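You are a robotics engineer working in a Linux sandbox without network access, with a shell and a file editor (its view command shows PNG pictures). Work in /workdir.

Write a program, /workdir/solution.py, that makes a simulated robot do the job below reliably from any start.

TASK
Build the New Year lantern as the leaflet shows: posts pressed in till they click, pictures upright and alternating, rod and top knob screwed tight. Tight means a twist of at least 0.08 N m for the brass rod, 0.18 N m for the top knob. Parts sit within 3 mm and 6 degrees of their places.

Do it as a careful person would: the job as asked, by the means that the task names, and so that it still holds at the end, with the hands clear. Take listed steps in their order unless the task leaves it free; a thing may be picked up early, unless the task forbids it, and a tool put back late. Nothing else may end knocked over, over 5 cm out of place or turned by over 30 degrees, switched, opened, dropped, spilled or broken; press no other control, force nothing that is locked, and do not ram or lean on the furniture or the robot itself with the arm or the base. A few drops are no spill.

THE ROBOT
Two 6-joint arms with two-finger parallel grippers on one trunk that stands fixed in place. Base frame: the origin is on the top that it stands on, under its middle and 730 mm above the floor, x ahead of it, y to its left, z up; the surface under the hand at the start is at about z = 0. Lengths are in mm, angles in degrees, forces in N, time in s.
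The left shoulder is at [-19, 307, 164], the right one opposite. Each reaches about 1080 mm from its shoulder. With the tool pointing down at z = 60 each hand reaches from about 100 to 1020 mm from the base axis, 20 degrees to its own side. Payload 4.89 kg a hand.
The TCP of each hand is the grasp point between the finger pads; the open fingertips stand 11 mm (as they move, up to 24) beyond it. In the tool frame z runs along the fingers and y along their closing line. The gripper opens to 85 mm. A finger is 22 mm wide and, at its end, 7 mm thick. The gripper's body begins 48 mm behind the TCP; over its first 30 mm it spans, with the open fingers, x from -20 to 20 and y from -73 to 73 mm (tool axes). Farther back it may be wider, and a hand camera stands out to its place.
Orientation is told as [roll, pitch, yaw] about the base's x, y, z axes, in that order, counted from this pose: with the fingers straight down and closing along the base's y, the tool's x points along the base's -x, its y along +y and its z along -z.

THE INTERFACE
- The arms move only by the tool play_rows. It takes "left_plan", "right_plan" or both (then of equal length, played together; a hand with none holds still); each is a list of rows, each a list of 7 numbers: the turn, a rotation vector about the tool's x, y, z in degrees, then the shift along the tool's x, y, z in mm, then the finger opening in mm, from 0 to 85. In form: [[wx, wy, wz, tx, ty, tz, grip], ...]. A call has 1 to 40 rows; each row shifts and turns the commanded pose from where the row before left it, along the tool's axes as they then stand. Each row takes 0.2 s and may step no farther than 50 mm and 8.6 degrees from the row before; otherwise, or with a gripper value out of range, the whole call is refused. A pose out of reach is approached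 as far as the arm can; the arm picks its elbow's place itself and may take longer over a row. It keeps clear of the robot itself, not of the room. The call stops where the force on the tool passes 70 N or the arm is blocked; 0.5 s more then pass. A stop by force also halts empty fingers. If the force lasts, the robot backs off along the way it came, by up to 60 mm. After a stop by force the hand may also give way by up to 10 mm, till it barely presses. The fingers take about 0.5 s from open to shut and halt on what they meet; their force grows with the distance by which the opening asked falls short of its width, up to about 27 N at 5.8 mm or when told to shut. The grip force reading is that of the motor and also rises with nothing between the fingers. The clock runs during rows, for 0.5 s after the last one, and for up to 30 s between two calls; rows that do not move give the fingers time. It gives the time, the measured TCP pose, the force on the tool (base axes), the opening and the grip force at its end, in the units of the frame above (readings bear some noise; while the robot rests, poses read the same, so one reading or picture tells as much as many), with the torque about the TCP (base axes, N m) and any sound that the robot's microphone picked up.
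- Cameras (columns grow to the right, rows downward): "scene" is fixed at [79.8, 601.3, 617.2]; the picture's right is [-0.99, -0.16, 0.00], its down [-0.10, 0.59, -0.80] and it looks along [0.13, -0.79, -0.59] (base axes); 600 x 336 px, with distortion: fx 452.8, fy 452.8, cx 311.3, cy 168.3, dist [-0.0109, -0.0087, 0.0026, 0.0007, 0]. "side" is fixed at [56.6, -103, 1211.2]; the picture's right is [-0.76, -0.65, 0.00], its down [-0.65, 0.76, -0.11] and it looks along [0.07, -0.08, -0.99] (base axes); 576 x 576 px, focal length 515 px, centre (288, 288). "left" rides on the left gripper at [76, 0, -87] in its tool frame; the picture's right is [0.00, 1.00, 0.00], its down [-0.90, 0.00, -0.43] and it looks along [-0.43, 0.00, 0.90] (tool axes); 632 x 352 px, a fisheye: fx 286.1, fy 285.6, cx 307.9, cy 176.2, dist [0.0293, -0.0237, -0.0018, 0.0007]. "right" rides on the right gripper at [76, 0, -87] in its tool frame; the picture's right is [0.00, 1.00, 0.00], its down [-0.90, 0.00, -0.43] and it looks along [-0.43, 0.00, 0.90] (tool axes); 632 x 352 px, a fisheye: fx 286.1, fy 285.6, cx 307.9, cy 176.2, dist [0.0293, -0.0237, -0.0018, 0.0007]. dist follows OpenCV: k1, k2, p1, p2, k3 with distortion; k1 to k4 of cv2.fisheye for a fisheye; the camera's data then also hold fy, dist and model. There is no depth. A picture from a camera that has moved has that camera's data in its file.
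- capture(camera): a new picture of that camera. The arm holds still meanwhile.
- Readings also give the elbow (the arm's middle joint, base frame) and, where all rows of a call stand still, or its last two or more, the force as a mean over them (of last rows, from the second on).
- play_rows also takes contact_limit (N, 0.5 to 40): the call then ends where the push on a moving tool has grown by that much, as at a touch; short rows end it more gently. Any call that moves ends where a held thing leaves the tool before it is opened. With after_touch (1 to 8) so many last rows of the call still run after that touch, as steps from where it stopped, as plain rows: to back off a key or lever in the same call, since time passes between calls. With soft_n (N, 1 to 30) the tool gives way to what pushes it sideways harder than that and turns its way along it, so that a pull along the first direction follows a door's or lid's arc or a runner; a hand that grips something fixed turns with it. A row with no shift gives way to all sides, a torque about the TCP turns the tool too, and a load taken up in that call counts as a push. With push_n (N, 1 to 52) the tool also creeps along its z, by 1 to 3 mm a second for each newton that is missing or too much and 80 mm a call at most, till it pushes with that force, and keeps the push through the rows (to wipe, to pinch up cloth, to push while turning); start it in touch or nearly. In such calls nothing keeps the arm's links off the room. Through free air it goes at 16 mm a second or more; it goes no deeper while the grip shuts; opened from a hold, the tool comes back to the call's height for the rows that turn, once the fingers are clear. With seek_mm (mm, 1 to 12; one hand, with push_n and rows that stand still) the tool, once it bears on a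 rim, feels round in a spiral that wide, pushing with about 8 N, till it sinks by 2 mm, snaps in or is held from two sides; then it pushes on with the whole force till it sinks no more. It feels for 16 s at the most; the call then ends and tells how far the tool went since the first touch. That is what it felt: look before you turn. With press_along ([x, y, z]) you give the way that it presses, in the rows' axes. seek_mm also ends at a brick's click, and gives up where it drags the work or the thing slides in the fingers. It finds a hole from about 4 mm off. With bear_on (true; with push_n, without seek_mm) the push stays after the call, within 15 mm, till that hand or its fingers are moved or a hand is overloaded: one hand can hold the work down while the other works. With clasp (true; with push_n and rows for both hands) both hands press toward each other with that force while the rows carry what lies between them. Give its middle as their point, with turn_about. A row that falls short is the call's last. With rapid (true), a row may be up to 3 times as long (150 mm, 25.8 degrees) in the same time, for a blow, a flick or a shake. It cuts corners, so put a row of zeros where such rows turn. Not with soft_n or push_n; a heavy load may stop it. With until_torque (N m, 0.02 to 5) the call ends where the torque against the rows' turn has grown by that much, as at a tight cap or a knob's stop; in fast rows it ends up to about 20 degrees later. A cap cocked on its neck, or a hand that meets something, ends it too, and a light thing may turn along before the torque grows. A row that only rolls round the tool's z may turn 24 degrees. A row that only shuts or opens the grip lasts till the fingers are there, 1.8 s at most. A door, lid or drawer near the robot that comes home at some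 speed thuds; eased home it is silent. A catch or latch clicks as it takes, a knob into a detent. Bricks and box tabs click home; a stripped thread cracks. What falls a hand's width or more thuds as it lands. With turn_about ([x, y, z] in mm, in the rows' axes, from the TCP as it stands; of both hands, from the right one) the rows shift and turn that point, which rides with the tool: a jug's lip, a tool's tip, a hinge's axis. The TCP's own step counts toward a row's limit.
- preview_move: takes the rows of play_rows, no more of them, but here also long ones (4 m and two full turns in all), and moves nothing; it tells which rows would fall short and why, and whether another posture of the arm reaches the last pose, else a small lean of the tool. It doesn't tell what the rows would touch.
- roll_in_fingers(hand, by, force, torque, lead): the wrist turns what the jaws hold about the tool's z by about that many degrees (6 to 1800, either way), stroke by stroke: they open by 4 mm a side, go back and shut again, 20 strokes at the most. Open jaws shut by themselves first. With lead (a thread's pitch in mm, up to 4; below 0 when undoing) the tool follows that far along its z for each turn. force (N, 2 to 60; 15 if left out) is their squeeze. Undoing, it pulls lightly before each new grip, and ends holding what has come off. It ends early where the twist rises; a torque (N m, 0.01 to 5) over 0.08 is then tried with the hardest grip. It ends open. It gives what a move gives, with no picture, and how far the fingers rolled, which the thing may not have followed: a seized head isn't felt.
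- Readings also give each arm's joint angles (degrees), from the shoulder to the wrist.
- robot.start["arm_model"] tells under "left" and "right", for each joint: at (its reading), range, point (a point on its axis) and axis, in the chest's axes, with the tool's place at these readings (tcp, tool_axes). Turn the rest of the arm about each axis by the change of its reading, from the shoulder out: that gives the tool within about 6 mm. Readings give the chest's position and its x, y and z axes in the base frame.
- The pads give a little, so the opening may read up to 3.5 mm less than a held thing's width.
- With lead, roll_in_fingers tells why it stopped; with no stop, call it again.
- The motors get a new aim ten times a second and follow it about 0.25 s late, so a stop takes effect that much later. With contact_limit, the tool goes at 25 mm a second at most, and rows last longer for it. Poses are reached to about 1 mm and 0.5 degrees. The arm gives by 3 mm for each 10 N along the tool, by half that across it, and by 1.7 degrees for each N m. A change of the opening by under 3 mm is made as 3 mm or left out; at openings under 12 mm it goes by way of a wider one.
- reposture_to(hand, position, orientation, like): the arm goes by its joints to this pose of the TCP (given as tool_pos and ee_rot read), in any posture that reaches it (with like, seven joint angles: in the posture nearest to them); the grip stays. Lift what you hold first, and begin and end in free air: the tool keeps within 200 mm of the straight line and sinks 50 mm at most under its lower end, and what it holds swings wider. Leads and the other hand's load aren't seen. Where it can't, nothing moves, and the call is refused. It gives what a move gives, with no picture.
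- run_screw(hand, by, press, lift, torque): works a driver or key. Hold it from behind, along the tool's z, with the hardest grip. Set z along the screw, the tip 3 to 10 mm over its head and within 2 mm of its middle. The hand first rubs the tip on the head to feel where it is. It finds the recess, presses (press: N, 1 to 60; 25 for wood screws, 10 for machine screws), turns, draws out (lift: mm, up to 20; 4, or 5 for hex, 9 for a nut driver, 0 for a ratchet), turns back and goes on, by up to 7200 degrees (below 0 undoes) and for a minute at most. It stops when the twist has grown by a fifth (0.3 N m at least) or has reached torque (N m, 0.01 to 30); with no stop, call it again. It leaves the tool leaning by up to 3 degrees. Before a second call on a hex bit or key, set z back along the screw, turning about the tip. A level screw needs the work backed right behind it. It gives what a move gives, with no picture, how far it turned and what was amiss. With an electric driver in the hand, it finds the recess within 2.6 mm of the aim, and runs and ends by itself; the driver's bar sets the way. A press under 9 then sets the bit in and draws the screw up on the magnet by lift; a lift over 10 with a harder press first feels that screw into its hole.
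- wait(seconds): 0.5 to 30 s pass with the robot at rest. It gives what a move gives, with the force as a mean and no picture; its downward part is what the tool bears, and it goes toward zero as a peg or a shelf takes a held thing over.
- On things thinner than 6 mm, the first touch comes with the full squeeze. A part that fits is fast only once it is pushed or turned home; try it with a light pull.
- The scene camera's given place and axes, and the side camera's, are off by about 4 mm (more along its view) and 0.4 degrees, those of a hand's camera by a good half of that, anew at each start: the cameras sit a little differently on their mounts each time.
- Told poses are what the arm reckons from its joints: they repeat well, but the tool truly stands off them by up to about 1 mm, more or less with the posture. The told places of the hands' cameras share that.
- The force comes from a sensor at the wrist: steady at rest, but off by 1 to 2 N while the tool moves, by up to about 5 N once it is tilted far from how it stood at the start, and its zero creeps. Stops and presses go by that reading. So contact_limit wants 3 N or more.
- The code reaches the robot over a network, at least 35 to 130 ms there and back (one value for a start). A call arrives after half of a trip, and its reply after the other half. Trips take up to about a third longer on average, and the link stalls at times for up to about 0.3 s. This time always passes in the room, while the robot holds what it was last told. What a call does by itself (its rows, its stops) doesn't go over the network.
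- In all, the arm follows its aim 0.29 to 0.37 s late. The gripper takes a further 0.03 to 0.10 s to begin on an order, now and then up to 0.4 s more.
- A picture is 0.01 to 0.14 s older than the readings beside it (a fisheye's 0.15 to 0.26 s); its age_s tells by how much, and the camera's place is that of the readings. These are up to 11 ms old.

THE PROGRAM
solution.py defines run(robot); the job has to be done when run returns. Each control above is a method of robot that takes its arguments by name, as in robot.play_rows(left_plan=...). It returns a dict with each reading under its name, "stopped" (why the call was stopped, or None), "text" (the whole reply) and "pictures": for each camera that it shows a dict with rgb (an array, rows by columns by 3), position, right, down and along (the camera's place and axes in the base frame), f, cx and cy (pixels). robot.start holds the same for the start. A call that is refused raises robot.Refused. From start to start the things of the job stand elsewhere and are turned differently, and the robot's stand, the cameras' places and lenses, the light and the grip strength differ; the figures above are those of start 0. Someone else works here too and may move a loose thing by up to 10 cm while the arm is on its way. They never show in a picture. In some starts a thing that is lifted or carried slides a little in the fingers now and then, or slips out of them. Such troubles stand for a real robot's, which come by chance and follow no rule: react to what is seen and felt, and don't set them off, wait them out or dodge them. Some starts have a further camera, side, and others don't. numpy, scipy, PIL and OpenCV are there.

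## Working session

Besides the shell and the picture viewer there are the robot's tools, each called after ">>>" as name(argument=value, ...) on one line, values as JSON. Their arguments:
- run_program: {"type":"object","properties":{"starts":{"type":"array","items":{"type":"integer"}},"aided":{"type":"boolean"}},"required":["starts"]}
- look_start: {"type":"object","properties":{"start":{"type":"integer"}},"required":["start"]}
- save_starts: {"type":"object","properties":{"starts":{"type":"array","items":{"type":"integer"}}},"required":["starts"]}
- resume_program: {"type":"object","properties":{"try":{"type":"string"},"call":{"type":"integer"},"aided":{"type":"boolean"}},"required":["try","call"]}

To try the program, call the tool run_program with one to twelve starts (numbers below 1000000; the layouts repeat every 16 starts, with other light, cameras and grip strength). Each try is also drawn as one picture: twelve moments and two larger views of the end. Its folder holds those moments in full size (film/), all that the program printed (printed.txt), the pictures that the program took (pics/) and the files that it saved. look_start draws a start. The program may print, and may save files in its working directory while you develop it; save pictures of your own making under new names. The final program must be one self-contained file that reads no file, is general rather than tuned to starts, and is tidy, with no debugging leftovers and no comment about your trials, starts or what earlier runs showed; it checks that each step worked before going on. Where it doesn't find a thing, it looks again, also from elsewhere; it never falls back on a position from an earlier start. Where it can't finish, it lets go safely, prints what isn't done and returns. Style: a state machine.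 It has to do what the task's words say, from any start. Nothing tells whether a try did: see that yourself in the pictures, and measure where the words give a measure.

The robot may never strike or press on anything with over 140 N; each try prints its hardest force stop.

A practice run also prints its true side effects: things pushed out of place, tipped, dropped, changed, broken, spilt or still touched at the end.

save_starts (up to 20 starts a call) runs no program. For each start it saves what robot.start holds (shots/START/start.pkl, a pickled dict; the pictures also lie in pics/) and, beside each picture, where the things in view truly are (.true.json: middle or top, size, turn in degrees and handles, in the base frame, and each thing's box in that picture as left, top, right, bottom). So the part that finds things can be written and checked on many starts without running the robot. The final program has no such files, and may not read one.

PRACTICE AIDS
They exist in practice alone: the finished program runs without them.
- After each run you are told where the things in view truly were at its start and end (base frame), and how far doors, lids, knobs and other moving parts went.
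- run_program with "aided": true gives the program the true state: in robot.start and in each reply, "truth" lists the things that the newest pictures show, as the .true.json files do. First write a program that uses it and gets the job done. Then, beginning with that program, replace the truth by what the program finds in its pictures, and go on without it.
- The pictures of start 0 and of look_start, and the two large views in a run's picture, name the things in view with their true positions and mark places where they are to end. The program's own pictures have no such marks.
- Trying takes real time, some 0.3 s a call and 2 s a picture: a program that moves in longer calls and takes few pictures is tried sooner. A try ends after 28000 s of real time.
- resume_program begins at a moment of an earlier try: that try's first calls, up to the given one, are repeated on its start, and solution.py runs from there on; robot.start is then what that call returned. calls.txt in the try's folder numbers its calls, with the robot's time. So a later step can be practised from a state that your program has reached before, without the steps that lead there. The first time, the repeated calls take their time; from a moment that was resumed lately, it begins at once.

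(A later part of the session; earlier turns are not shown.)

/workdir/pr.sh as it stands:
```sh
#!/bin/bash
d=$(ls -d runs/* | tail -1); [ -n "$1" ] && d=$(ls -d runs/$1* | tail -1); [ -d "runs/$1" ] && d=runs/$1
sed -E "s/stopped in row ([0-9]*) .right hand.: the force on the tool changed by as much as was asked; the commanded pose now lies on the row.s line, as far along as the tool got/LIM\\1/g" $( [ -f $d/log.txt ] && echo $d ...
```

View /workdir/tmp/a.png

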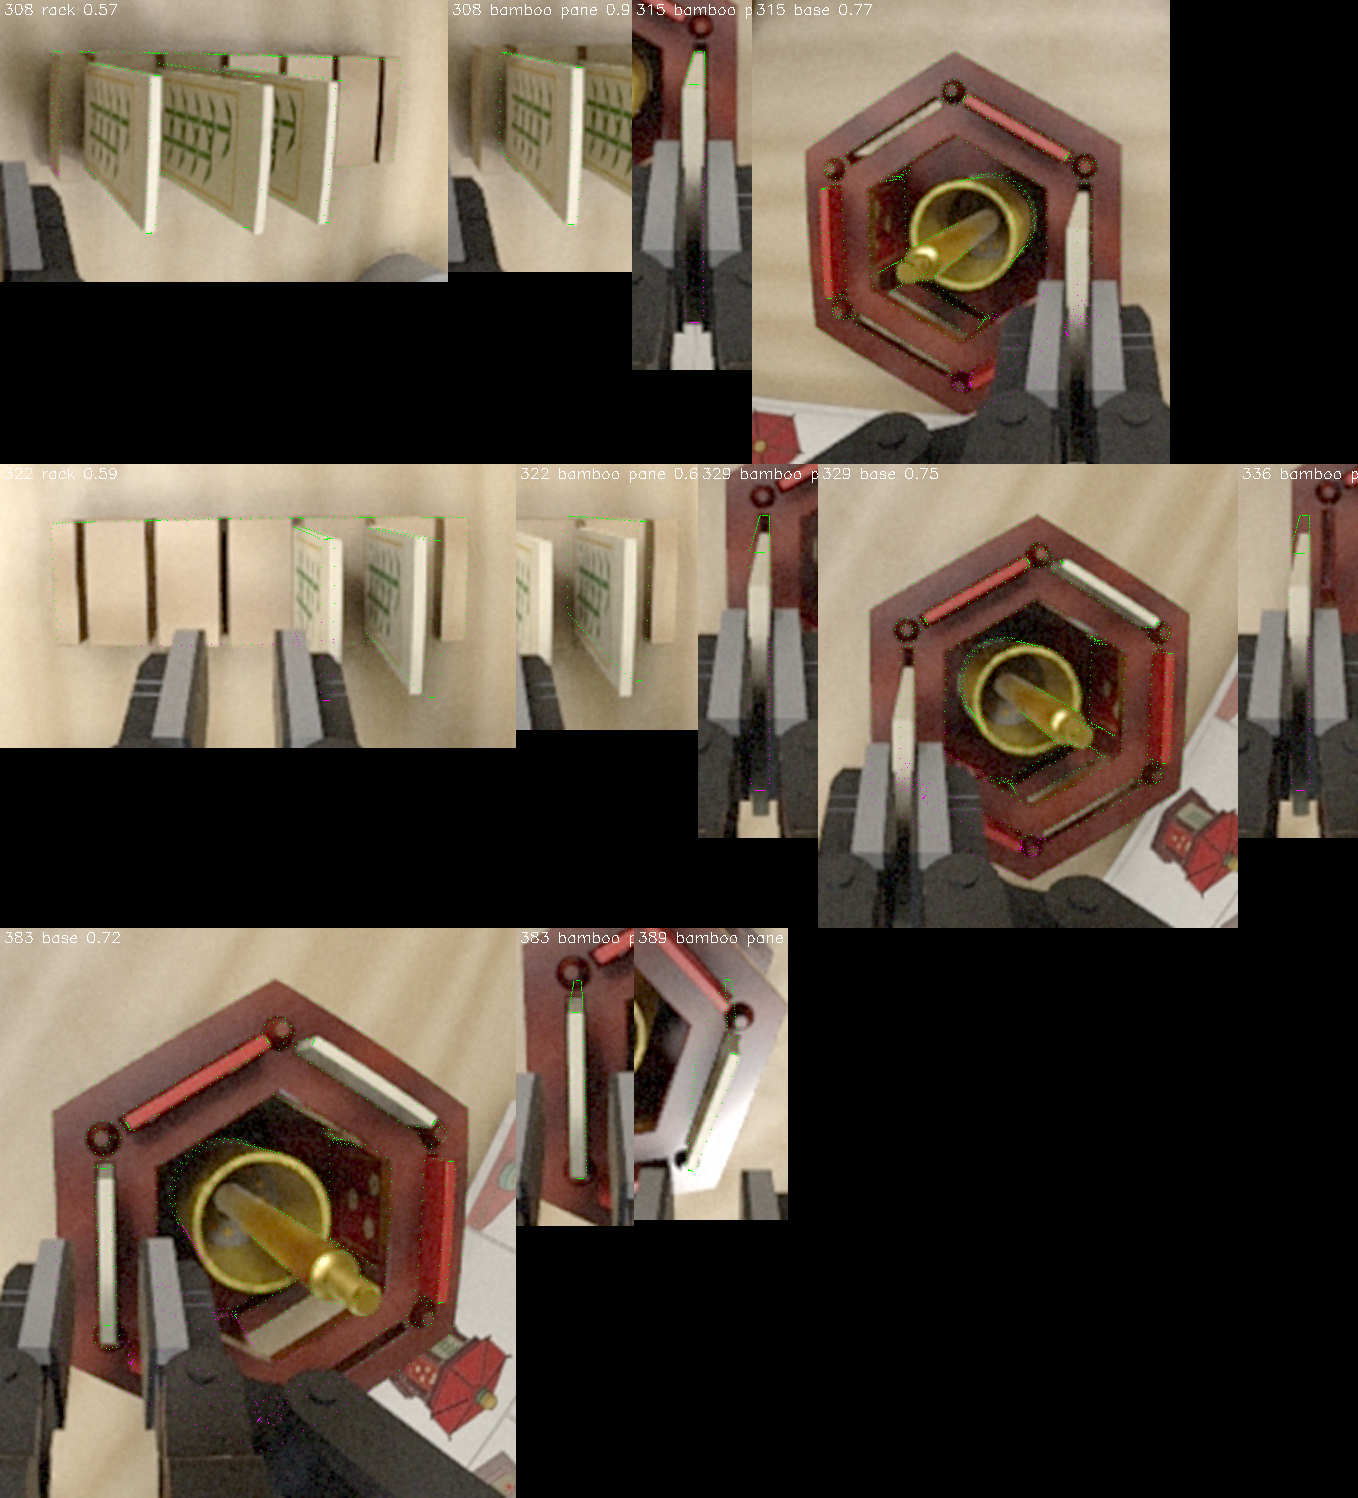

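```bash
cd /workdir; ./pr.sh 040_start113 200 | grep -n -B14 -A22 "Trouble" | grep -v "stop: stopped" | cut -c1-190 | head -150
```

```text
23-[61 185s] check cpu 71
24-[62 185s]   see base ok q 0.85 tone 0.93 moved [ 0.3 -0.3  0. ] 0.1 err [-0.7  0.7 -0.5] yaw -1 tilt 0.0/0
25-[62 185s] measure_site cpu 71
26-[77 219s]   see base ok q 0.91 tone 0.94 moved [-0.  -0.2 -0.1] 0.0 err [64.2 45.5 -0.6] yaw -1 tilt 0.0/0
27-[77 219s]   calibrate q 0.52 mount [ 2.2  0.9 -4. ] [ 1.  0. -1.] err [64.6 45.6 -0.5] yaw -1 tilt 0.0/0
28-[77 219s] next_step cpu 73
29-[77 219s] fetch cpu 74
30-[77 219s]   move rod [ 171.4 -699.1    5. ] z [  0.   0. -10.] to [ 420.6 -360.4   34. ] z [  0.   0. -10.] merit 1.24 w 14
31-[79 226s]   see stand ok q 0.55 tone None moved [0.2 2.3 0. ] -0.2 
32-[79 226s]   see rod ok q 0.70 tone 0.82 moved [0. 0. 0.] 0.0 err [-0.6  0.2  0.5] yaw 0 tilt 0.0/0
33-[82 233s]   grasp rod gap 14.0 F [ 0.1 -0.2  0.6] off [-0.1 -0.1  0. ]
34-[83 235s] bring cpu 74
35-[85 242s]   see rod ok q 0.89 tone 0.78 moved [ 1.4 -0.1 -0.1] -0.0 err [0.7 0.2 0.1] yaw 0 tilt 0.2/0
36-[85 242s]   see base NO q 0.08 tone 0.45 moved [ 0.7 -0.6  0. ] 1.0 err [65.2 45.  -0.5] yaw 0 tilt 0.0/0
37:[85 242s] Trouble: the base is not where it was
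38-[85 242s] recover cpu 74
39-[85 242s] search cpu 74
40-[91 257s]   cand base 1.18 q 0.78 tone 0.72 at [ 356.  -405.5   18.5] z [0. 0. 1.] err [-0.   0.5 -0.5] yaw 0 tilt 0.0/0
41-[91 257s]   cand base 1.18 q 0.78 tone 0.72 at [ 356.  -405.5   18.5] z [0. 0. 1.] err [-0.   0.5 -0.5] yaw 0 tilt 0.0/0
42-[91 257s]   cand base 1.18 q 0.78 tone 0.72 at [ 356.  -405.5   18.5] z [0. 0. 1.] err [-0.   0.5 -0.5] yaw 0 tilt 0.0/0
43-[97 278s]   cand base 1.32 q 0.84 tone 0.79 at [ 356.3 -406.    18.5] z [0. 0. 1.] err [ 0.3  0.  -0.5] yaw -0 tilt 0.0/0
44-[97 278s]   cand base 1.32 q 0.84 tone 0.79 at [ 356.3 -406.    18.5] z [0. 0. 1.] err [ 0.3  0.  -0.5] yaw -0 tilt 0.0/0
45-[97 278s]   cand base 1.32 q 0.84 tone 0.79 at [ 356.3 -406.    18.5] z [0. 0. 1.] err [ 0.3  0.  -0.5] yaw -0 tilt 0.0/0
46-[97 278s] resume cpu 93
47-[97 278s] fetch cpu 93
48-[97 278s]   move rod [ 332.2 -448.    53.9] z [  0.  -0. -10.] to [ 171.4 -696.8    5. ] z [  0.   0. -10.] merit 1.29 w 14
49-[97 278s] bring cpu 93
50-[101 298s]   see rod ok q 0.90 tone 0.83 moved [-0.2  0.2 -0.1] -0.0 err [ 0.4 -0.5  0.4] yaw 0 tilt 0.3/0
51-[101 298s]   see stand ok q 0.55 tone None moved [-0.5 -0.3  0. ] -0.2 
52-[101 298s] gauge cpu 93
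54-[103 302s]   lower [-0.1 -0.2  0.8] F [-0.2 -0.1  0.9]
55-[105 304s]   see rod ok q 0.92 tone 0.82 moved [-0.1 -0.2 -0. ] -0.0 err [ 0.2 -1.3 -1.2] yaw 0 tilt 0.3/0
57-[107 309s]   lower [ 0.4  0.2 15. ] F [-0.4 -0.3  0.2]
58-[109 314s]   lower [-0.2 -0.5 -1. ] F [-0.4  0.3  2.8]
59-[111 318s] check cpu 93
--
283-[347 1106s] bring cpu 153
284-[350 1113s]   see blossom pane ok q 0.97 tone 0.81 moved [ 0.6 -1.9 -0. ] 0.0 err [0.6 0.2 6.2] yaw 0 tilt 0.2/1
285-[350 1113s]   see base ok q 0.79 tone None moved [-0.3  0.3  0. ] -0.4 err [-0.5  0.7 -0.5] yaw -0 tilt 0.0/0
286-[350 1113s] fit cpu 154
287-[354 1126s]   lower [-0.5  0.2  0.7] F [ 0.6  0.5 -0.7]
288-[356 1129s] check cpu 154
289-[357 1129s]   see base ok q 0.74 tone None moved [-0.4 -0.2  0. ] 0.2 err [-0.9  0.5 -0.5] yaw 0 tilt 0.0/0
290-[357 1129s]   see blossom pane ok q 1.00 tone 0.85 moved [ 0.  -0.   2.6] 0.0 err [-0.2 -0.   2.3] yaw 0 tilt 0.1/0
291-[357 1129s]   check blossom pane True 2.6
292-[357 1129s] next_step cpu 154
293-[357 1129s] fetch cpu 154
294-[357 1129s]   move bamboo pane [ 221.2 -209.3    6. ] z [-1. -3. -9.] to [ 447.8 -340.5   22.4] z [-3.  1. -9.] merit 1.26 w 4
295-[359 1133s]   see rack ok q 0.57 tone None moved [-2.3  1.3  0. ] -0.1 
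296-[359 1133s]   see bamboo pane NO q 0.42 tone 0.0 moved [-2.8 -7.3  0. ] 0.0 err [ 30.  -20.6  -0. ] yaw -0 tilt 0.1/3
297:[359 1133s] Trouble: the bamboo pane is not where it was
298-[359 1133s] recover cpu 154
299-[359 1133s] search cpu 154
300-[365 1147s]   cand bamboo pane 1.26 q 0.86 tone 0.67 at [ 257.6 -133.6   30.1] z [ 0.5  0.9 -0. ] err [-0.4 -0.6  1.1] yaw -11 tilt 92.8/93
301-[365 1147s]   cand bamboo pane 1.18 q 0.58 tone 0.68 at [ 251.1 -145.4   28.4] z [0.5 0.9 0.1] err [ -6.9 -12.4  -0.6] yaw 32 tilt 87.0/93
302-[365 1147s]   cand bamboo pane 0.94 q 0.86 tone 0.67 at [ 257.6 -133.6   30.1] z [-0.5 -0.9  0. ] err [-0.4 -0.6  1.1] yaw -11 tilt 87.2/93
303-[371 1160s]   cand bamboo pane 1.42 q 0.85 tone 0.68 at [ 257.1 -132.8   29.5] z [ 0.5  0.9 -0. ] err [-0.9  0.2  0.5] yaw -28 tilt 92.4/93
304-[371 1160s]   cand bamboo pane 1.32 q 0.85 tone 0.67 at [ 257.1 -132.8   29.5] z [ 0.5  0.9 -0. ] err [-0.9  0.2  0.5] yaw -28 tilt 92.4/93
305-[371 1160s]   cand bamboo pane 1.11 q 0.55 tone 0.64 at [ 249.5 -147.8   25.5] z [ 0.5  0.9 -0. ] err [ -8.5 -14.8  -3.5] yaw -72 tilt 92.5/93
306-[371 1160s] resume cpu 158
307-[371 1160s] next_step cpu 158
308-[371 1160s] fetch cpu 159
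309-[371 1160s]   move bamboo pane [ 228.1 -188.6   32.2] z [-4. -6. -7.] to [  51.3 -142.3    6. ] z [-3. -7. -7.] merit 1.30 w 4
310-[373 1167s]   see bamboo pane ok q 0.97 tone 0.38 moved [ 0.6 -1.1  0.8] 27.0 err [-0.4 -0.8  0.3] yaw -1 tilt 93.3/93
311-[376 1175s]   grasp bamboo pane gap 3.9 F [0.  1.5 0.4] off [-0.2  0.1  0.5]
312-[377 1177s] bring cpu 159
313-[380 1191s]   see bamboo pane ok q 1.00 tone 0.74 moved [ 0.4  0.2 -0.1] 0.0 err [-0.4  0.6 -0.4] yaw -0 tilt 0.2/0
314-[380 1191s]   see rack ok q 0.59 tone None moved [-2.   2.6  0. ] -1.7 
315-[380 1191s] gauge cpu 159
317-[382 1196s]   lower [ 0.3 -0.3 -0.3] F [ 0.   1.4 -0.6]
318-[384 1197s]   see bamboo pane ok q 1.00 tone 0.78 moved [ 0.1  0.2 -0.1] -0.1 err [ 0.1 -0.  -0.5] yaw -0 tilt 0.2/0
--
374-[440 1283s]   lower [ 0.6  0.5 24. ] F [ 0.5  0.4 -0.1]
376-[442 1286s]   lower [-0.4 -0.  24. ] F [ 1.   0.2 -0.3]
378-[444 1289s]   lower [ 0.3 -0.1 24. ] F [0.7 0.4 0. ]
380-[446 1292s]   lower [-0.5  0.3 23.9] F [ 0.3  0.  -0.4]
382-[448 1295s]   lower [-0.  -0.  23.9] F [ 0.4  0.7 -0.5]
384-[450 1298s]   lower [ 0.3  0.  23.9] F [ 0.8  0.5 -0.4]
386-[452 1301s]   lower [ 0.  0. 24.] F [ 0.5  1.1 -0.2]
387:[452 1301s] Trouble: the bamboo pane does not go in
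388-[452 1301s] recover cpu 160
389-[453 1303s] resume cpu 160
390-[453 1303s] fetch cpu 160
391-[453 1303s]   move bamboo pane [  47.7 -136.1   49.8] z [-3. -6. -7.] to [  50.3 -137.2    6. ] z [-3. -6. -7.] merit 1.30 w 4
392-[453 1303s] bring cpu 160
393-[456 1310s]   see bamboo pane ok q 1.00 tone 0.73 moved [ 0.   0.1 -0.1] 0.1 err [ 0.2  0.2 -0.2] yaw -0 tilt 0.1/0
394-[456 1310s]   see rack ok q 0.53 tone None moved [0.4 0.6 0. ] -0.5 
395-[456 1310s] gauge cpu 160
397-[458 1314s]   lower [-0.2 -0.  -0.1] F [1.  0.1 0. ]
398-[460 1316s]   see bamboo pane ok q 1.00 tone 0.8 moved [ 0.2 -0.  -0.1] 0.0 err [-0.3  0.1 -0.3] yaw 0 tilt 0.1/0
400-[462 1320s]   lower [ 0.1 -0.3 23.9] F [ 0.2  0.8 -0.3]
402-[464 1323s]   lower [ 0.6  0.4 24. ] F [ 0.8  0.4 -0.6]
404-[466 1326s]   lower [-0.4  0.4 23.9] F [ 0.5  0.3 -0.4]
406-[468 1330s]   lower [-0.  -0.5 23.8] F [ 0.4  0.6 -0.5]
408-[470 1333s]   lower [-0.1 -0.  23.8] F [ 0.6  0.6 -0.9]
--
454-[516 1403s]   lower [-0.2 -0.1 23.8] F [ 0.6  0.6 -0.7]
456-[518 1406s]   lower [ 0.3 -0.  23.9] F [ 0.6  0.2 -0.3]
458-[520 1409s]   lower [ 0.5  0.6 24.2] F [0.9 0.7 0.1]
460-[522 1412s]   lower [-0.1 -0.2 23.9] F [ 0.9  0.4 -0.5]
462-[524 1415s]   lower [ 0.3 -0.5 23.7] F [ 1.   0.1 -1. ]
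464-[526 1418s]   lower [-0.8  0.1 23.7] F [ 0.3  0.1 -1. ]
466-[528 1421s]   lower [ 0.1  0.1 23.7] F [ 0.3  0.3 -0.7]
467:[528 1421s] Trouble: the bamboo pane does not go in
468-[528 1421s] recover cpu 160
469-[529 1424s] resume cpu 160
470-[529 1424s] fetch cpu 160
471-[529 1424s]   move bamboo pane [  48.3 -135.    50.5] z [-3. -6. -7.] to [  51. -136.    6.] z [-3. -6. -7.] merit 1.30 w 4
472-[529 1424s] bring cpu 160
473-[532 1430s]   see bamboo pane ok q 0.92 tone 0.68 moved [ 0.2  1.3 -0.2] 0.2 err [ 0.3 -0.6  3.9] yaw 1 tilt 0.1/4
474-[532 1430s]   see rack ok q 0.55 tone None moved [ 5.2 -3.7  0. ] 1.2 
475-[532 1430s] gauge cpu 160
477-[534 1434s]   lower [0.1 0.8 5.2] F [0.9 0.1 0.8]
478-[536 1436s]   see bamboo pane ok q 0.70 tone 0.69 moved [-0.  -0.4 -0.1] -0.2 err [-0.  -0.2 -1.9] yaw 0 tilt 0.4/4
480-[540 1444s]   lower [-0.5 -0.5 -0.2] F [0.3 0.6 0.1]
481-[542 1448s] check cpu 160
482-[543 1448s]   see rack ok q 0.54 tone None moved [-0.7  0.3  0. ] -0.7 
483-[543 1448s]   see bamboo pane ok q 0.61 tone 0.69 moved [0. 0. 0.] 0.0 err [-0.8 -1.2 -0. ] yaw -1 tilt 0.0/0
484-[543 1448s] next_step cpu 160
485-[543 1448s] fetch cpu 161
486-[543 1448s]   move bamboo pane [  55.2 -140.2    6. ] z [-1. -3. -9.] to [ 447.8 -340.5   22.4] z [-3.  1. -9.] merit 1.26 w 4
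487-[545 1450s]   see rack ok q 0.52 tone None moved [ 0.1 -1.1  0. ] 1.0 
488-[545 1450s]   see bamboo pane ok q 0.85 tone 0.38 moved [1.5 4.6 0. ] 0.1 err [-0.1  1.  -0. ] yaw 0 tilt 0.3/0
489-[548 1459s]   grasp bamboo pane gap 3.9 F [-0.3  0.  -0.4] off [ 0.3 -0.3  0.2]
```

```bash
cd /workdir; cat src/g_plan.py
```

```text
# ---------------------------------------------------------------- choosing grips

PAD = np.array([(x, 0, z) for x in np.linspace(-11, 11, 12) for z in np.linspace(-36, 0, 19)])
ANY_YAW = [flat((0, 0), yaw) for yaw in range(0, 360, 15)]
ANY_LEAN = (0, 15, -15, 30, -30, 45, -45, -60)
SIDE_LEANS = (45, -45, 60, -60, 30, -30, 0)
TOW_LEANS = (0, -25, 25, -40, 40, -50, 50)
COMFORT = vec(7, 14, 12)
BACK_OFF = 55.0
SHOVES = (45, 85, 125)
# The rack's slots are open at their ends, so a pane can only turn the rack on the spot or pull it along its length.
PANE_STEPS = (flat((0, 16)), flat((0, -16)), flat((0, 0), 10), flat((0, 0), -10))
ALL_STEPS = (*PANE_STEPS, flat((16, 0)), flat((-16, 0)))


def lengthwise(kind, *heights):
    """Places along a part that lies, named by their heights on it when it stands."""
    return [flat((kind.height / 2 - z, 0), yaw) for z in heights for yaw in (0, 180)]


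def crosswise(*ys):
    return [flat((0, y), yaw) for y in ys for yaw in (-90, 90)]


# How to take a part that rests so: its width there, the heights between which the pads lie, the places and leans
# of the hand, and how much wider than the part the fingers open.
Hold = collections.namedtuple("Hold", "kinds width low top places leans spare rest", defaults=[Pose()])
HOLDS = [
    Hold([BASE], 8, 27.5, 37, ANY_YAW, ANY_LEAN, 26),
    Hold([ROD], 14, 118, 155, ANY_YAW, ANY_LEAN[:-1], 18),
    Hold([RING], 58, 1.5, 10, ANY_YAW, (-60, -66, -54, 0, 30, -30), 18),
    Hold([TUBE], 55, 32, 70, ANY_YAW, (-60, -66, -54, 45, 55, 0, 25, -25, -42), 20),
    Hold([POST], 14, 68, 101, ANY_YAW, ANY_LEAN[:-1], 14),
    Hold([CROWN], 34.6, 1.5, 10, [side_place(k) @ turned for k in range(6) for turned in ANY_YAW[::12]],
         (-33, 33, -42, 42, -24, 24), 14),
    Hold(PANES, 4, 105, 126, ANY_YAW[::12], (-20, 20, -28, 28, -36, 36, -45, 45), 11),
    Hold([ROOF], 33, 44.5, 56, ANY_YAW, ANY_LEAN, 20),
    Hold([JADE], 30, 1.5, 10, ANY_YAW, ANY_LEAN, 20),
    Hold([KNOB], 28, 2, 16, ANY_YAW, ANY_LEAN, 20),
    Hold([STAND], 78, 3, 20, crosswise(-74, 74), TOW_LEANS, 7),
    Hold([RACK], 62, 10, 30, crosswise(-72, -36, 0, 36, 72), TOW_LEANS, 16)]
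FALLEN_HOLDS = [
    Hold([ROD], 14, 1.2, 10, lengthwise(ROD, 95), SIDE_LEANS, 14, ROD.lying),
    Hold([TUBE], 55, 15.5, 32, lengthwise(TUBE, 45), SIDE_LEANS, 20, TUBE.lying),
    Hold([POST], 14, 1.2, 10, lengthwise(POST, 84, 55, 28), SIDE_LEANS, 14, POST.lying),
    Hold([KNOB], 28, 2, 18, lengthwise(KNOB, 18, 8), SIDE_LEANS, 20, KNOB.lying),
    Hold(PANES, 52, 0.5, 4, lengthwise(BLOSSOM, 95, 63, 118), SIDE_LEANS, 14, BLOSSOM.lying),
    Hold(PANES, 4, 36, 52, lengthwise(BLOSSOM, 105, 70), SIDE_LEANS, 14, ON_EDGE)]

Grip = collections.namedtuple("Grip", "tool width opening cost")
Move = collections.namedtuple("Move", "grip goal way_in way_out merit")
Tow = collections.namedtuple("Tow", "handle grip way_in path")
Shove = collections.namedtuple("Shove", "thing tool way_in stroke way_out")


def tow_path(start, steps, linked, lack):
    """A short chain of linked poses, made of these steps, to one that lacks nothing; or None."""
    queue, seen = [(0, 0, 0, [start], None)], {(0, 0, 0)}
    while queue and len(seen) < 3000:
        *_, cost, path, last = heapq.heappop(queue)
        for step in steps:
            pose = path[-1] @ step
            cell = tuple(np.rint(vec((pose.p - start.p)[:2], wrap(pose.yaw - start.yaw)) / 10))
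            fresh = cell not in seen
            seen.add(cell)
            if fresh and linked(path[-1], pose):
                spent, left = cost + (1 if step is last else 3), lack(pose)
                if left <= 0:
                    return path + [pose]
                heapq.heappush(queue, (spent + left / 10, len(seen), spent, path + [pose], step))
    return None


def pinch(place, low, top, lean, width):
    """The tool pose whose pads reach down to low and have the place in the middle of what they touch below top."""
    axes = tool_axes(place.yaw, lean)
    pad = (PAD + fingertip(width) * UP) @ axes.T
    floor = pad[:, 2].min()
    touching = pad[pad[:, 2] < floor + top - low]
    return Pose(vec(place.p[:2] - touching[:, :2].mean(0), low - floor), axes)


def symmetries(kind):
    return ANY_YAW[::len(ANY_YAW) // kind.fold] if kind.fold else ANY_YAW


@functools.cache
def upright_grips(kind):
    """The ways to take a part that stands upright, as tool poses in its own frame."""
    return [Grip(pinch(place, hold.low, hold.top, lean, hold.width), hold.width, hold.width + hold.spare, 0.04 * rank)
            for hold in HOLDS if kind in hold.kinds for place in hold.places for rank, lean in enumerate(hold.leans)]


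@functools.cache
def fallen_grips(kind):
    """The same for a part that has fallen over."""
    grips = []
    for hold in (hold for hold in FALLEN_HOLDS if kind in hold.kinds):
        for (spot, place), (rank, lean) in itertools.product(enumerate(hold.places), enumerate(hold.leans)):
            tool = hold.rest.inverse() @ pinch(place, hold.low, hold.top, lean, hold.width)
            if solid_gaps(placed(tool, HAND_BODY), kind.blocks).min() > 3:
                grips += [Grip(turned @ tool, hold.width, hold.width + hold.spare, 0.04 * rank + 0.12 * (spot // 2))
                          for turned in symmetries(kind)]
    return grips


@functools.cache
def pokes():
    """Tool poses, leaning every way, whose shut fingertips just touch the table at the origin."""
    tips = hand_balls(0)[len(HAND_BODY):]
    leans = [vec(0, 0, 0)] + [lean * heading(towards) for lean in (20, 40, 58) for towards in range(0, 360, 20)]
    tools = [Pose(R=turn(lean) @ tool_axes(yaw)) for lean in leans for yaw in range(0, 360, 45)]
    return [tool - vec(tool((fingertip(0) - 6) * UP)[:2], (tool(tips[:, :3])[:, 2] - tips[:, 3]).min())
            for tool in tools]


def from_above(tool, grip):
    """Whether the hand points down, with its fingers about level and clear of the table."""
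    if tool.R[2, 2] > -0.3 or abs(tool.R[2, 1]) > 0.5:
        return False
    corner = vec(-11, -grip.opening / 2 - 7) @ np.abs(tool.R[2, :2]) + fingertip(grip.width) * tool.R[2, 2]
    return tool.p[2] + corner > 0.2


def grips_on(thing):
    pose, kind = thing.pose, thing.kind
    grips = upright_grips(kind) * (pose.tilt < 75) + fallen_grips(kind) * (pose.tilt > 15)
    return [grip for grip in grips if from_above(pose @ grip.tool, grip)]


def pose_key(pose):
    return np.rint(np.append(pose.p, 100 * pose.R) + 0.123).astype(int).tobytes()


def alike(a, b):
    return norm(a.p - b.p) < 25 and np.trace(a.R.T @ b.R) > 2.94


class Planner:
    """Chooses how to take a thing so that it can also be put where it has to go."""

    def __init__(self, arm, world):
        self.arm, self.world = arm, world
        self.failed = []

    def judge(self, opening, ignore):
        """A function that tells how comfortably the hand gets through some tool poses; below 0 it doesn't."""
        room, known = self.world.room(opening, ignore=ignore), {}
        low, high = self.world.swing_range(self.arm.joints[0], ignore)

        def comfort(tool):
            key = pose_key(tool)
            if key not in known:
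                q = joints_for(tool)
                barred = q is None or not low < q[0] < high or any(alike(tool, bad) for bad in self.failed)
                known[key] = -1.0 if barred else float(np.min((room(q) - (0.5, 2, 0)) / COMFORT))
            return known[key]

        def merit(tools):
            values = []
            for tool in tools:
                values.append(min(comfort(tool), 2.0))
                if values[-1] < 0:
                    return -1.0
            return min(*values, 1.0) + 0.15 * np.mean(values)

        return merit

    @staticmethod
    def way(tool, merit, up):
        """The merit of going straight up from the tool pose and of the better way to back off, and that way."""
        straight = [tool + z * UP for z in np.linspace(5, up, 2 + int(up / 45))]
        if joints_for(tool - 4 * UP) is None or merit(straight) < 0:
            return -1.0, UP
        return max(((merit(straight + [tool + along * s for s in (BACK_OFF / 2, BACK_OFF)]), along)
                    for along in (UP, -tool.R[:, 2])), key=lambda pair: pair[0])

    def lift(self, thing):
        """How far a thing has to go straight up to come free of what it stands in or on."""
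        points, solids = np.vstack([thing.points, thing.pose.p]), self.world.known(self.world.group(thing))
        under = footprint_gaps(points, solids, nearest=False) < 0
        return 20 + (solids[:, 8] - points[:, 2:])[under].max(initial=0)

    def judges(self, thing, grips):
        return {opening: self.judge(opening, self.world.group(thing)) for opening in {grip.opening for grip in grips}}

    def placings(self, thing, goals, rise, upright, grips):
        """The moves that bring the thing, once held, down from rise above one of the goals; the best first."""
        judges, known, moves = self.judges(thing, grips), {}, []
        for grip, goal in itertools.product(grips, goals):
            tool, merit = goal @ grip.tool, judges[grip.opening]
            if not from_above(tool, grip) or upright and tool.R[2, 2] > -0.999:
                continue
            key = (grip.opening, pose_key(tool))
            if key not in known:
                value, way_out = self.way(tool, merit, rise)
                if upright and value >= 0:
                    rolled = [Pose(tool.p + 5 * UP, yawed(angle) @ tool.R) for angle in range(-100, 101, 20)]
                    value = min(value, merit(rolled))
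                known[key] = (value - abs(joints_for(tool + 5 * UP)[6]) / 1200, way_out) if value >= 0 else None
            if known[key]:
                moves.append(Move(grip, goal, UP, known[key][1], max(0.0, known[key][0])))
        return sorted(moves, key=lambda move: -move.merit)

    def takings(self, thing):
        """The grips by which the thing can be lifted, each with its merit and the way to come at it."""
        grips, pose, lift = grips_on(thing), thing.pose, self.lift(thing)
        judges = self.judges(thing, grips)
        takings = [(grip, *self.way(pose @ grip.tool, judges[grip.opening], lift)) for grip in grips]
        return [taking for taking in takings if taking[1] >= 0]

    def access(self, thing, other, pose):
        """The merit of the best way to lift a thing, were some loose thing at this pose; below 0 there is none."""
        start = other.pose
        other.put(pose)
        merits = [merit for _, merit, _ in self.takings(thing)]
        other.put(start)
        return max(merits, default=-1.0)

    def moves(self, thing, goals, rise, upright=False):
        """The moves that lift the thing and bring it down from rise above one of the goals; the best first."""
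        if thing is self.arm.held:
            return self.placings(thing, goals, rise, upright, [self.arm.grip._replace(tool=thing.seat.inverse())])
        takings, moves = {grip: (merit, way_in) for grip, merit, way_in in self.takings(thing)}, []
        for move in self.placings(thing, goals, rise, upright, list(takings)):
            taking, way_in = takings[move.grip]
            merit = 0.7 * min(taking, move.merit) + 0.15 * (taking + move.merit)
            moves.append(move._replace(way_in=way_in, merit=merit * (1 - move.grip.cost)))
        return sorted(moves, key=lambda move: -move.merit)

    def reaches(self, tool, opening):
        """Whether there is a plain route from where the arm is to this tool pose."""
        return find_route(self.arm.joints, joints_for(tool), self.world.room(opening), tries=0) is not None

    def passable(self, thing, moves, rise):
        """The best of the moves for which there are routes to the thing and with it to the goal, or None."""
        held, lift, rejected = thing is self.arm.held, self.lift(thing), []
        for move in moves:
            taking, giving = thing.pose @ move.grip.tool, move.goal @ move.grip.tool
            if len(rejected) > 24:
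                break
            if any(alike(tool, bad) for bad in rejected for tool in (taking, giving)):
                continue
            room = self.world.room_holding(thing, move.grip.tool.inverse(), move.grip.width)
            lifted = self.arm.joints if held else joints_for(taking + lift * UP)
            if not held and not self.reaches(taking + BACK_OFF * move.way_in, move.grip.opening):
                rejected.append(taking)
            elif find_route(lifted, joints_for(giving + rise * UP), room, tries=0) is None:
                rejected.append(giving)
            else:
                return move
        return None

    def pushes(self, thing, wanted):
        """The ways and lengths that a thing is free to slide, each with what it gains for taking the wanted one."""
        pose, points, others = thing.pose, thing.points, self.world.solids(self.world.group(thing))
        for way, length in itertools.product(map(heading, range(0, 360, 20)), SHOVES):
            gaps = [point_gaps(points + along * way, others).min() for along in np.arange(0, length + 16, 10)]
            if min(gaps) > min(gaps[0], 3) - 3:
                gain = self.access(wanted, thing, pose + length * way) + min(gaps[-1], 60) / 100 - length / 200
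                yield gain - 0.7 * (thing is not wanted), thing, way, length

    def shove(self, wanted, neighbours):
        """How the shut fingertips push a thing, or a neighbour that hinders, so that it is better taken; or None."""
        things = [wanted] + [thing for thing in neighbours if self.access(wanted, thing, None) >= 0]
        pushes = sorted((push for thing in things for push in self.pushes(thing, wanted)), key=lambda push: -push[0])
        coming = self.judge(0, ())
        for _, thing, way, length in pushes:
            middle, pushing = thing.pose(thing.kind.middle), self.judge(0, self.world.group(thing))
            back = ((thing.points - middle) @ way).min() - 18
            behind, stroke, options = vec((middle + back * way)[:2], max(1.0, middle[2] - 9)), (length + 9) * way, []
            for tool in (poke + behind for poke in pokes()):
                merit, way_in = self.way(tool, coming, 10)
                if merit >= 0:
                    end, way_out = self.way(tool + stroke, pushing, 10)
                    merit = min(merit, end, pushing([tool + share * stroke for share in (0.25, 0.5, 0.75)]))
                if merit >= 0:
                    options.append((merit - 0.2 * tool.R[2, 2], Shove(thing, tool, way_in, stroke, way_out)))
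            for _, shove in sorted(options, key=lambda option: -option[0])[:6]:
                if self.reaches(shove.tool + BACK_OFF * shove.way_in, 0):
                    return shove
        return None

    def tow(self, holder, handles, lack, table_edge, ignore=()):
        """How to slide a holder by one of the handles to a pose that lacks nothing, were some things out of the way.

        Where no one grip gets it there, this is the first leg of the way. None where there is no way.
        """
        start, group, opening = holder.pose, self.world.group(holder), upright_grips(handles[0].kind)[0].opening
        steps = ALL_STEPS if holder in handles else PANE_STEPS
        others = np.vstack([self.world.solids([*group, *ignore]), solid((0, 0), 0, 62), solid(ARM_BASE, 0, 85),
                            solid((300, table_edge - 470), 0, 0, (600, 500))])
        others = others[footprint_gaps(start.p[None], others, nearest=False)[0] < 420]
        rim = holder.kind.skin[holder.kind.skin[:, 2] == 0]
        least = min(6.0, footprint_gaps(start(rim), others).min() - 1)
        towing = self.judge(opening, [*group, *ignore])
        riders = np.vstack([holder.kind.blocks] + [rider.solids(rider.seat) for rider in group[1:]])

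        def clear(_, pose):
            return footprint_gaps(pose(rim), others).min() >= least

        def holds(tow, pose):
            tool = pose @ start.inverse() @ tow.handle.pose @ tow.grip.tool
            return (towing([tool, tool + BACK_OFF * UP]) >= 0 and
                    solid_gaps(arm_balls(chain(joints_for(tool))[0]), solids_at(pose, riders)).min() > 2)

        def path_by(tows):
            linked = lambda a, b: clear(a, b) and any(holds(tow, b) and holds(tow, a) for tow in tows)
            return tow_path(start, steps, linked, lack)

        def reached(tow):
            return ignore or self.reaches(tow.handle.pose @ tow.grip.tool + BACK_OFF * tow.way_in, opening)

        def leg(tow, path):
            return tow._replace(path=list(itertools.takewhile(functools.partial(holds, tow), path)))

        free, rated = tow_path(start, steps, clear, lack), []
        for handle in handles if free else ():
            taking = self.judge(opening, [handle, *ignore])
            for grip in grips_on(handle):
                merit, way_in = self.way(handle.pose @ grip.tool, taking, 10)
                tow = Tow(handle, grip, way_in, None)
                rated.append((merit, merit + holds(tow, free[-1]) - norm(handle.pose.p - start.p) / 400, tow))
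        takeable = [tow for merit, _, tow in sorted(rated, key=lambda entry: -entry[1]) if merit >= 0]
        for tow in filter(reached, takeable[:10 if steps is PANE_STEPS else 3]):
            path = path_by([tow])
            if path:
                return tow._replace(path=path)
        path = takeable and steps is ALL_STEPS and path_by([tow for *_, tow in rated])
        legs = sorted((leg(tow, path) for tow in takeable if path), key=lambda tow: -len(tow.path))
        return next((tow for tow in legs if len(tow.path) > 1 and reached(tow)), None)
```

```bash
cd /workdir; python - <<'E'
import cv2,glob,numpy as np
fs=sorted(glob.glob('runs/040_start113/film/*'))
print(fs)
a=cv2.imread('runs/040_start113/pics/000_scene.png'); b=cv2.imread('runs/040_start113/pics/000_side.png')
print(a.shape, None if b is None else b.shape)
a=cv2.resize(a,None,fx=2,fy=2,interpolation=cv2.INTER_CUBIC)
cv2.imwrite('tmp/a.png',a)
E
./pr.sh 040_start113 200 | sed -n 1,22p; ./pr.sh 040_start113 200 | grep -n "pane" | head -40
```

```text
['runs/040_start113/film/00_0s.png', 'runs/040_start113/film/01_56s.png', 'runs/040_start113/film/02_115s.png', 'runs/040_start113/film/03_177s.png', 'runs/040_start113/film/04_257s.png', 'runs/040_start113/film/05_390s.png', 'runs/040_start113/film/06_636s.png', 'runs/040_start113/film/07_878s.png', 'runs/040_start113/film/08_1209s.png', 'runs/040_start113/film/09_1413s.png', 'runs/040_start113/film/10_1657s.png', 'runs/040_start113/film/11_1903s.png']
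(336, 600, 3) (576, 576, 3)
[0 0s] wake cpu 0
[8 8s] survey cpu 0
[26 56s]   stock roof 426,-626 0.69; crown 402,2 0.77; base 378,-374 0.78; rack 150,-198 0.37; stand 182,-642 0.47; shade 190,-42 0.57; light 358,-790 0.70; jade  110,-766 0.61; top k 182,-362 0.63
[26 56s] clear_rack cpu 32
[28 77s]   see rack ok q 0.61 tone None moved [ 1.  -5.6  0. ] -1.3 
[28 77s]   see bamboo pane ok q 0.86 tone 0.69 moved [-0.   0.2  0. ] -0.0 err [ 0.3 -3.6 -0. ] yaw -1 tilt 0.3/0
[31 85s]   grasp bamboo pane gap 3.9 F [-0.6  1.   0.8] off [-0.1  0.3 -0. ]
[35 97s]   see rack ok q 0.47 tone None moved [ 1.8 -1.7  0. ] -3.4 
[35 97s] clear_rack cpu 34
[35 97s] calibrate cpu 34
[50 132s]   see base ok q 0.93 tone 0.87 moved [ 1.5  2.  -4. ] -0.1 err [ 2.3  0.3 -4.5] yaw -1 tilt 0.0/0
[50 132s]   calibrate q 0.85 mount [ 2.2 -0.1 -4. ] [-1. -0. -1.] err [-0.   0.1 -0.5] yaw -1 tilt 0.0/0
[50 132s] place_base cpu 36
[50 132s]   site [ 420. -360.    0.] 1.15
[50 132s] fetch cpu 71
[50 132s]   move base [ 378.  -372.9    0. ] z [  0.   0. -10.] to [ 420. -360.    0.] z [  0.   0. -10.] merit 1.22 w 8
[52 166s]   see base ok q 0.86 tone 0.9 moved [-0.4 -0.3  0. ] 0.1 err [-0.5 -0.2 -0.5] yaw -0 tilt 0.0/0
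[55 172s]   grasp base gap 7.6 F [-1.3  0.   1.2] off [-0.2  0.2 -0. ]
[56 174s] bring cpu 71
[57 177s] fit cpu 71
[59 182s]   stop: stopped in row 19 (right hand): LIM F [-0.1  0.1 -2.9] p [ 420.1 -360.1   52.6]
[59 182s]   lower [ 0.1 -0.1  0.1] F [-0.1  0.1 -2.9]
6:[28 77s]   see bamboo pane ok q 0.86 tone 0.69 moved [-0.   0.2  0. ] -0.0 err [ 0.3 -3.6 -0. ] yaw -1 tilt 0.3/0
7:[31 85s]   grasp bamboo pane gap 3.9 F [-0.6  1.   0.8] off [-0.1  0.3 -0. ]
249:[312 1012s]   move blossom pane [  58.  -143.1    6. ] z [-1. -3. -9.] to [ 388.8 -351.6   22.4] z [-3. -2. -9.] merit 1.26 w 4
251:[314 1019s]   see blossom pane ok q 0.80 tone 0.73 moved [0.  0.6 0. ] 0.3 err [ 0.4  0.9 -0. ] yaw 0 tilt 0.1/0
252:[317 1027s]   grasp blossom pane gap 3.9 F [ 0.9  0.8 -0.2] off [-0.3 -0.4  0.2]
254:[321 1037s]   see blossom pane ok q 0.97 tone 0.96 moved [-1.4 -1.2 -0. ] -0.1 err [0.  0.3 3.9] yaw -0 tilt 0.8/1
260:[326 1050s]   see blossom pane ok q 1.00 tone 0.96 moved [-0.  -0.1  0.4] -0.0 err [0.3 1.1 0.1] yaw 0 tilt 0.2/0
261:[326 1050s]   check blossom pane True 0.4
264:[326 1050s]   move blossom pane [  87.9 -155.4    6. ] z [-1. -3. -9.] to [ 406.7 -454.1   22.4] z [-3.  1. -9.] merit 1.23 w 4
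266:[328 1054s]   see blossom pane ok q 0.81 tone 0.74 moved [-0.   0.3  0. ] 0.3 err [-1.8  1.  -0. ] yaw 0 tilt 0.2/0
267:[331 1063s]   grasp blossom pane gap 3.9 F [ 1.1  0.9 -0.3] off [0.2 0.1 0.2]
269:[335 1076s]   see blossom pane ok q 0.99 tone 0.98 moved [-0.6  0.2 -0. ] -0.0 err [-0.3  0.3  5.9] yaw -0 tilt 0.4/0
275:[341 1090s]   see blossom pane ok q 0.96 tone 0.96 moved [ 0.  -0.1  2. ] 0.0 err [-0.7  0.2  1.7] yaw 0 tilt 0.1/0
276:[341 1090s]   check blossom pane True 2.0
279:[341 1090s]   move blossom pane [ 119.3 -168.7    6. ] z [-1. -3. -9.] to [ 487.5 -386.9   22.4] z [ 1. -3. -9.] merit 1.19 w 4
281:[343 1096s]   see blossom pane ok q 0.98 tone 0.75 moved [-0.   0.6  0. ] 0.1 err [-0.4  0.6 -0. ] yaw 1 tilt 0.1/0
282:[346 1104s]   grasp blossom pane gap 3.9 F [ 0.9 -0.1  0.1] off [ 0.1 -0.   0.5]
284:[350 1113s]   see blossom pane ok q 0.97 tone 0.81 moved [ 0.6 -1.9 -0. ] 0.0 err [0.6 0.2 6.2] yaw 0 tilt 0.2/1
290:[357 1129s]   see blossom pane ok q 1.00 tone 0.85 moved [ 0.  -0.   2.6] 0.0 err [-0.2 -0.   2.3] yaw 0 tilt 0.1/0
291:[357 1129s]   check blossom pane True 2.6
294:[357 1129s]   move bamboo pane [ 221.2 -209.3    6. ] z [-1. -3. -9.] to [ 447.8 -340.5   22.4] z [-3.  1. -9.] merit 1.26 w 4
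296:[359 1133s]   see bamboo pane NO q 0.42 tone 0.0 moved [-2.8 -7.3  0. ] 0.0 err [ 30.  -20.6  -0. ] yaw -0 tilt 0.1/3
297:[359 1133s] Trouble: the bamboo pane is not where it was
300:[365 1147s]   cand bamboo pane 1.26 q 0.86 tone 0.67 at [ 257.6 -133.6   30.1] z [ 0.5  0.9 -0. ] err [-0.4 -0.6  1.1] yaw -11 tilt 92.8/93
301:[365 1147s]   cand bamboo pane 1.18 q 0.58 tone 0.68 at [ 251.1 -145.4   28.4] z [0.5 0.9 0.1] err [ -6.9 -12.4  -0.6] yaw 32 tilt 87.0/93
302:[365 1147s]   cand bamboo pane 0.94 q 0.86 tone 0.67 at [ 257.6 -133.6   30.1] z [-0.5 -0.9  0. ] err [-0.4 -0.6  1.1] yaw -11 tilt 87.2/93
303:[371 1160s]   cand bamboo pane 1.42 q 0.85 tone 0.68 at [ 257.1 -132.8   29.5] z [ 0.5  0.9 -0. ] err [-0.9  0.2  0.5] yaw -28 tilt 92.4/93
304:[371 1160s]   cand bamboo pane 1.32 q 0.85 tone 0.67 at [ 257.1 -132.8   29.5] z [ 0.5  0.9 -0. ] err [-0.9  0.2  0.5] yaw -28 tilt 92.4/93
305:[371 1160s]   cand bamboo pane 1.11 q 0.55 tone 0.64 at [ 249.5 -147.8   25.5] z [ 0.5  0.9 -0. ] err [ -8.5 -14.8  -3.5] yaw -72 tilt 92.5/93
309:[371 1160s]   move bamboo pane [ 228.1 -188.6   32.2] z [-4. -6. -7.] to [  51.3 -142.3    6. ] z [-3. -7. -7.] merit 1.30 w 4
310:[373 1167s]   see bamboo pane ok q 0.97 tone 0.38 moved [ 0.6 -1.1  0.8] 27.0 err [-0.4 -0.8  0.3] yaw -1 tilt 93.3/93
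311:[376 1175s]   grasp bamboo pane gap 3.9 F [0.  1.5 0.4] off [-0.2  0.1  0.5]
313:[380 1191s]   see bamboo pane ok q 1.00 tone 0.74 moved [ 0.4  0.2 -0.1] 0.0 err [-0.4  0.6 -0.4] yaw -0 tilt 0.2/0
318:[384 1197s]   see bamboo pane ok q 1.00 tone 0.78 moved [ 0.1  0.2 -0.1] -0.1 err [ 0.1 -0.  -0.5] yaw -0 tilt 0.2/0
387:[452 1301s] Trouble: the bamboo pane does not go in
391:[453 1303s]   move bamboo pane [  47.7 -136.1   49.8] z [-3. -6. -7.] to [  50.3 -137.2    6. ] z [-3. -6. -7.] merit 1.30 w 4
393:[456 1310s]   see bamboo pane ok q 1.00 tone 0.73 moved [ 0.   0.1 -0.1] 0.1 err [ 0.2  0.2 -0.2] yaw -0 tilt 0.1/0
398:[460 1316s]   see bamboo pane ok q 1.00 tone 0.8 moved [ 0.2 -0.  -0.1] 0.0 err [-0.3  0.1 -0.3] yaw 0 tilt 0.1/0
467:[528 1421s] Trouble: the bamboo pane does not go in
471:[529 1424s]   move bamboo pane [  48.3 -135.    50.5] z [-3. -6. -7.] to [  51. -136.    6.] z [-3. -6. -7.] merit 1.30 w 4
```

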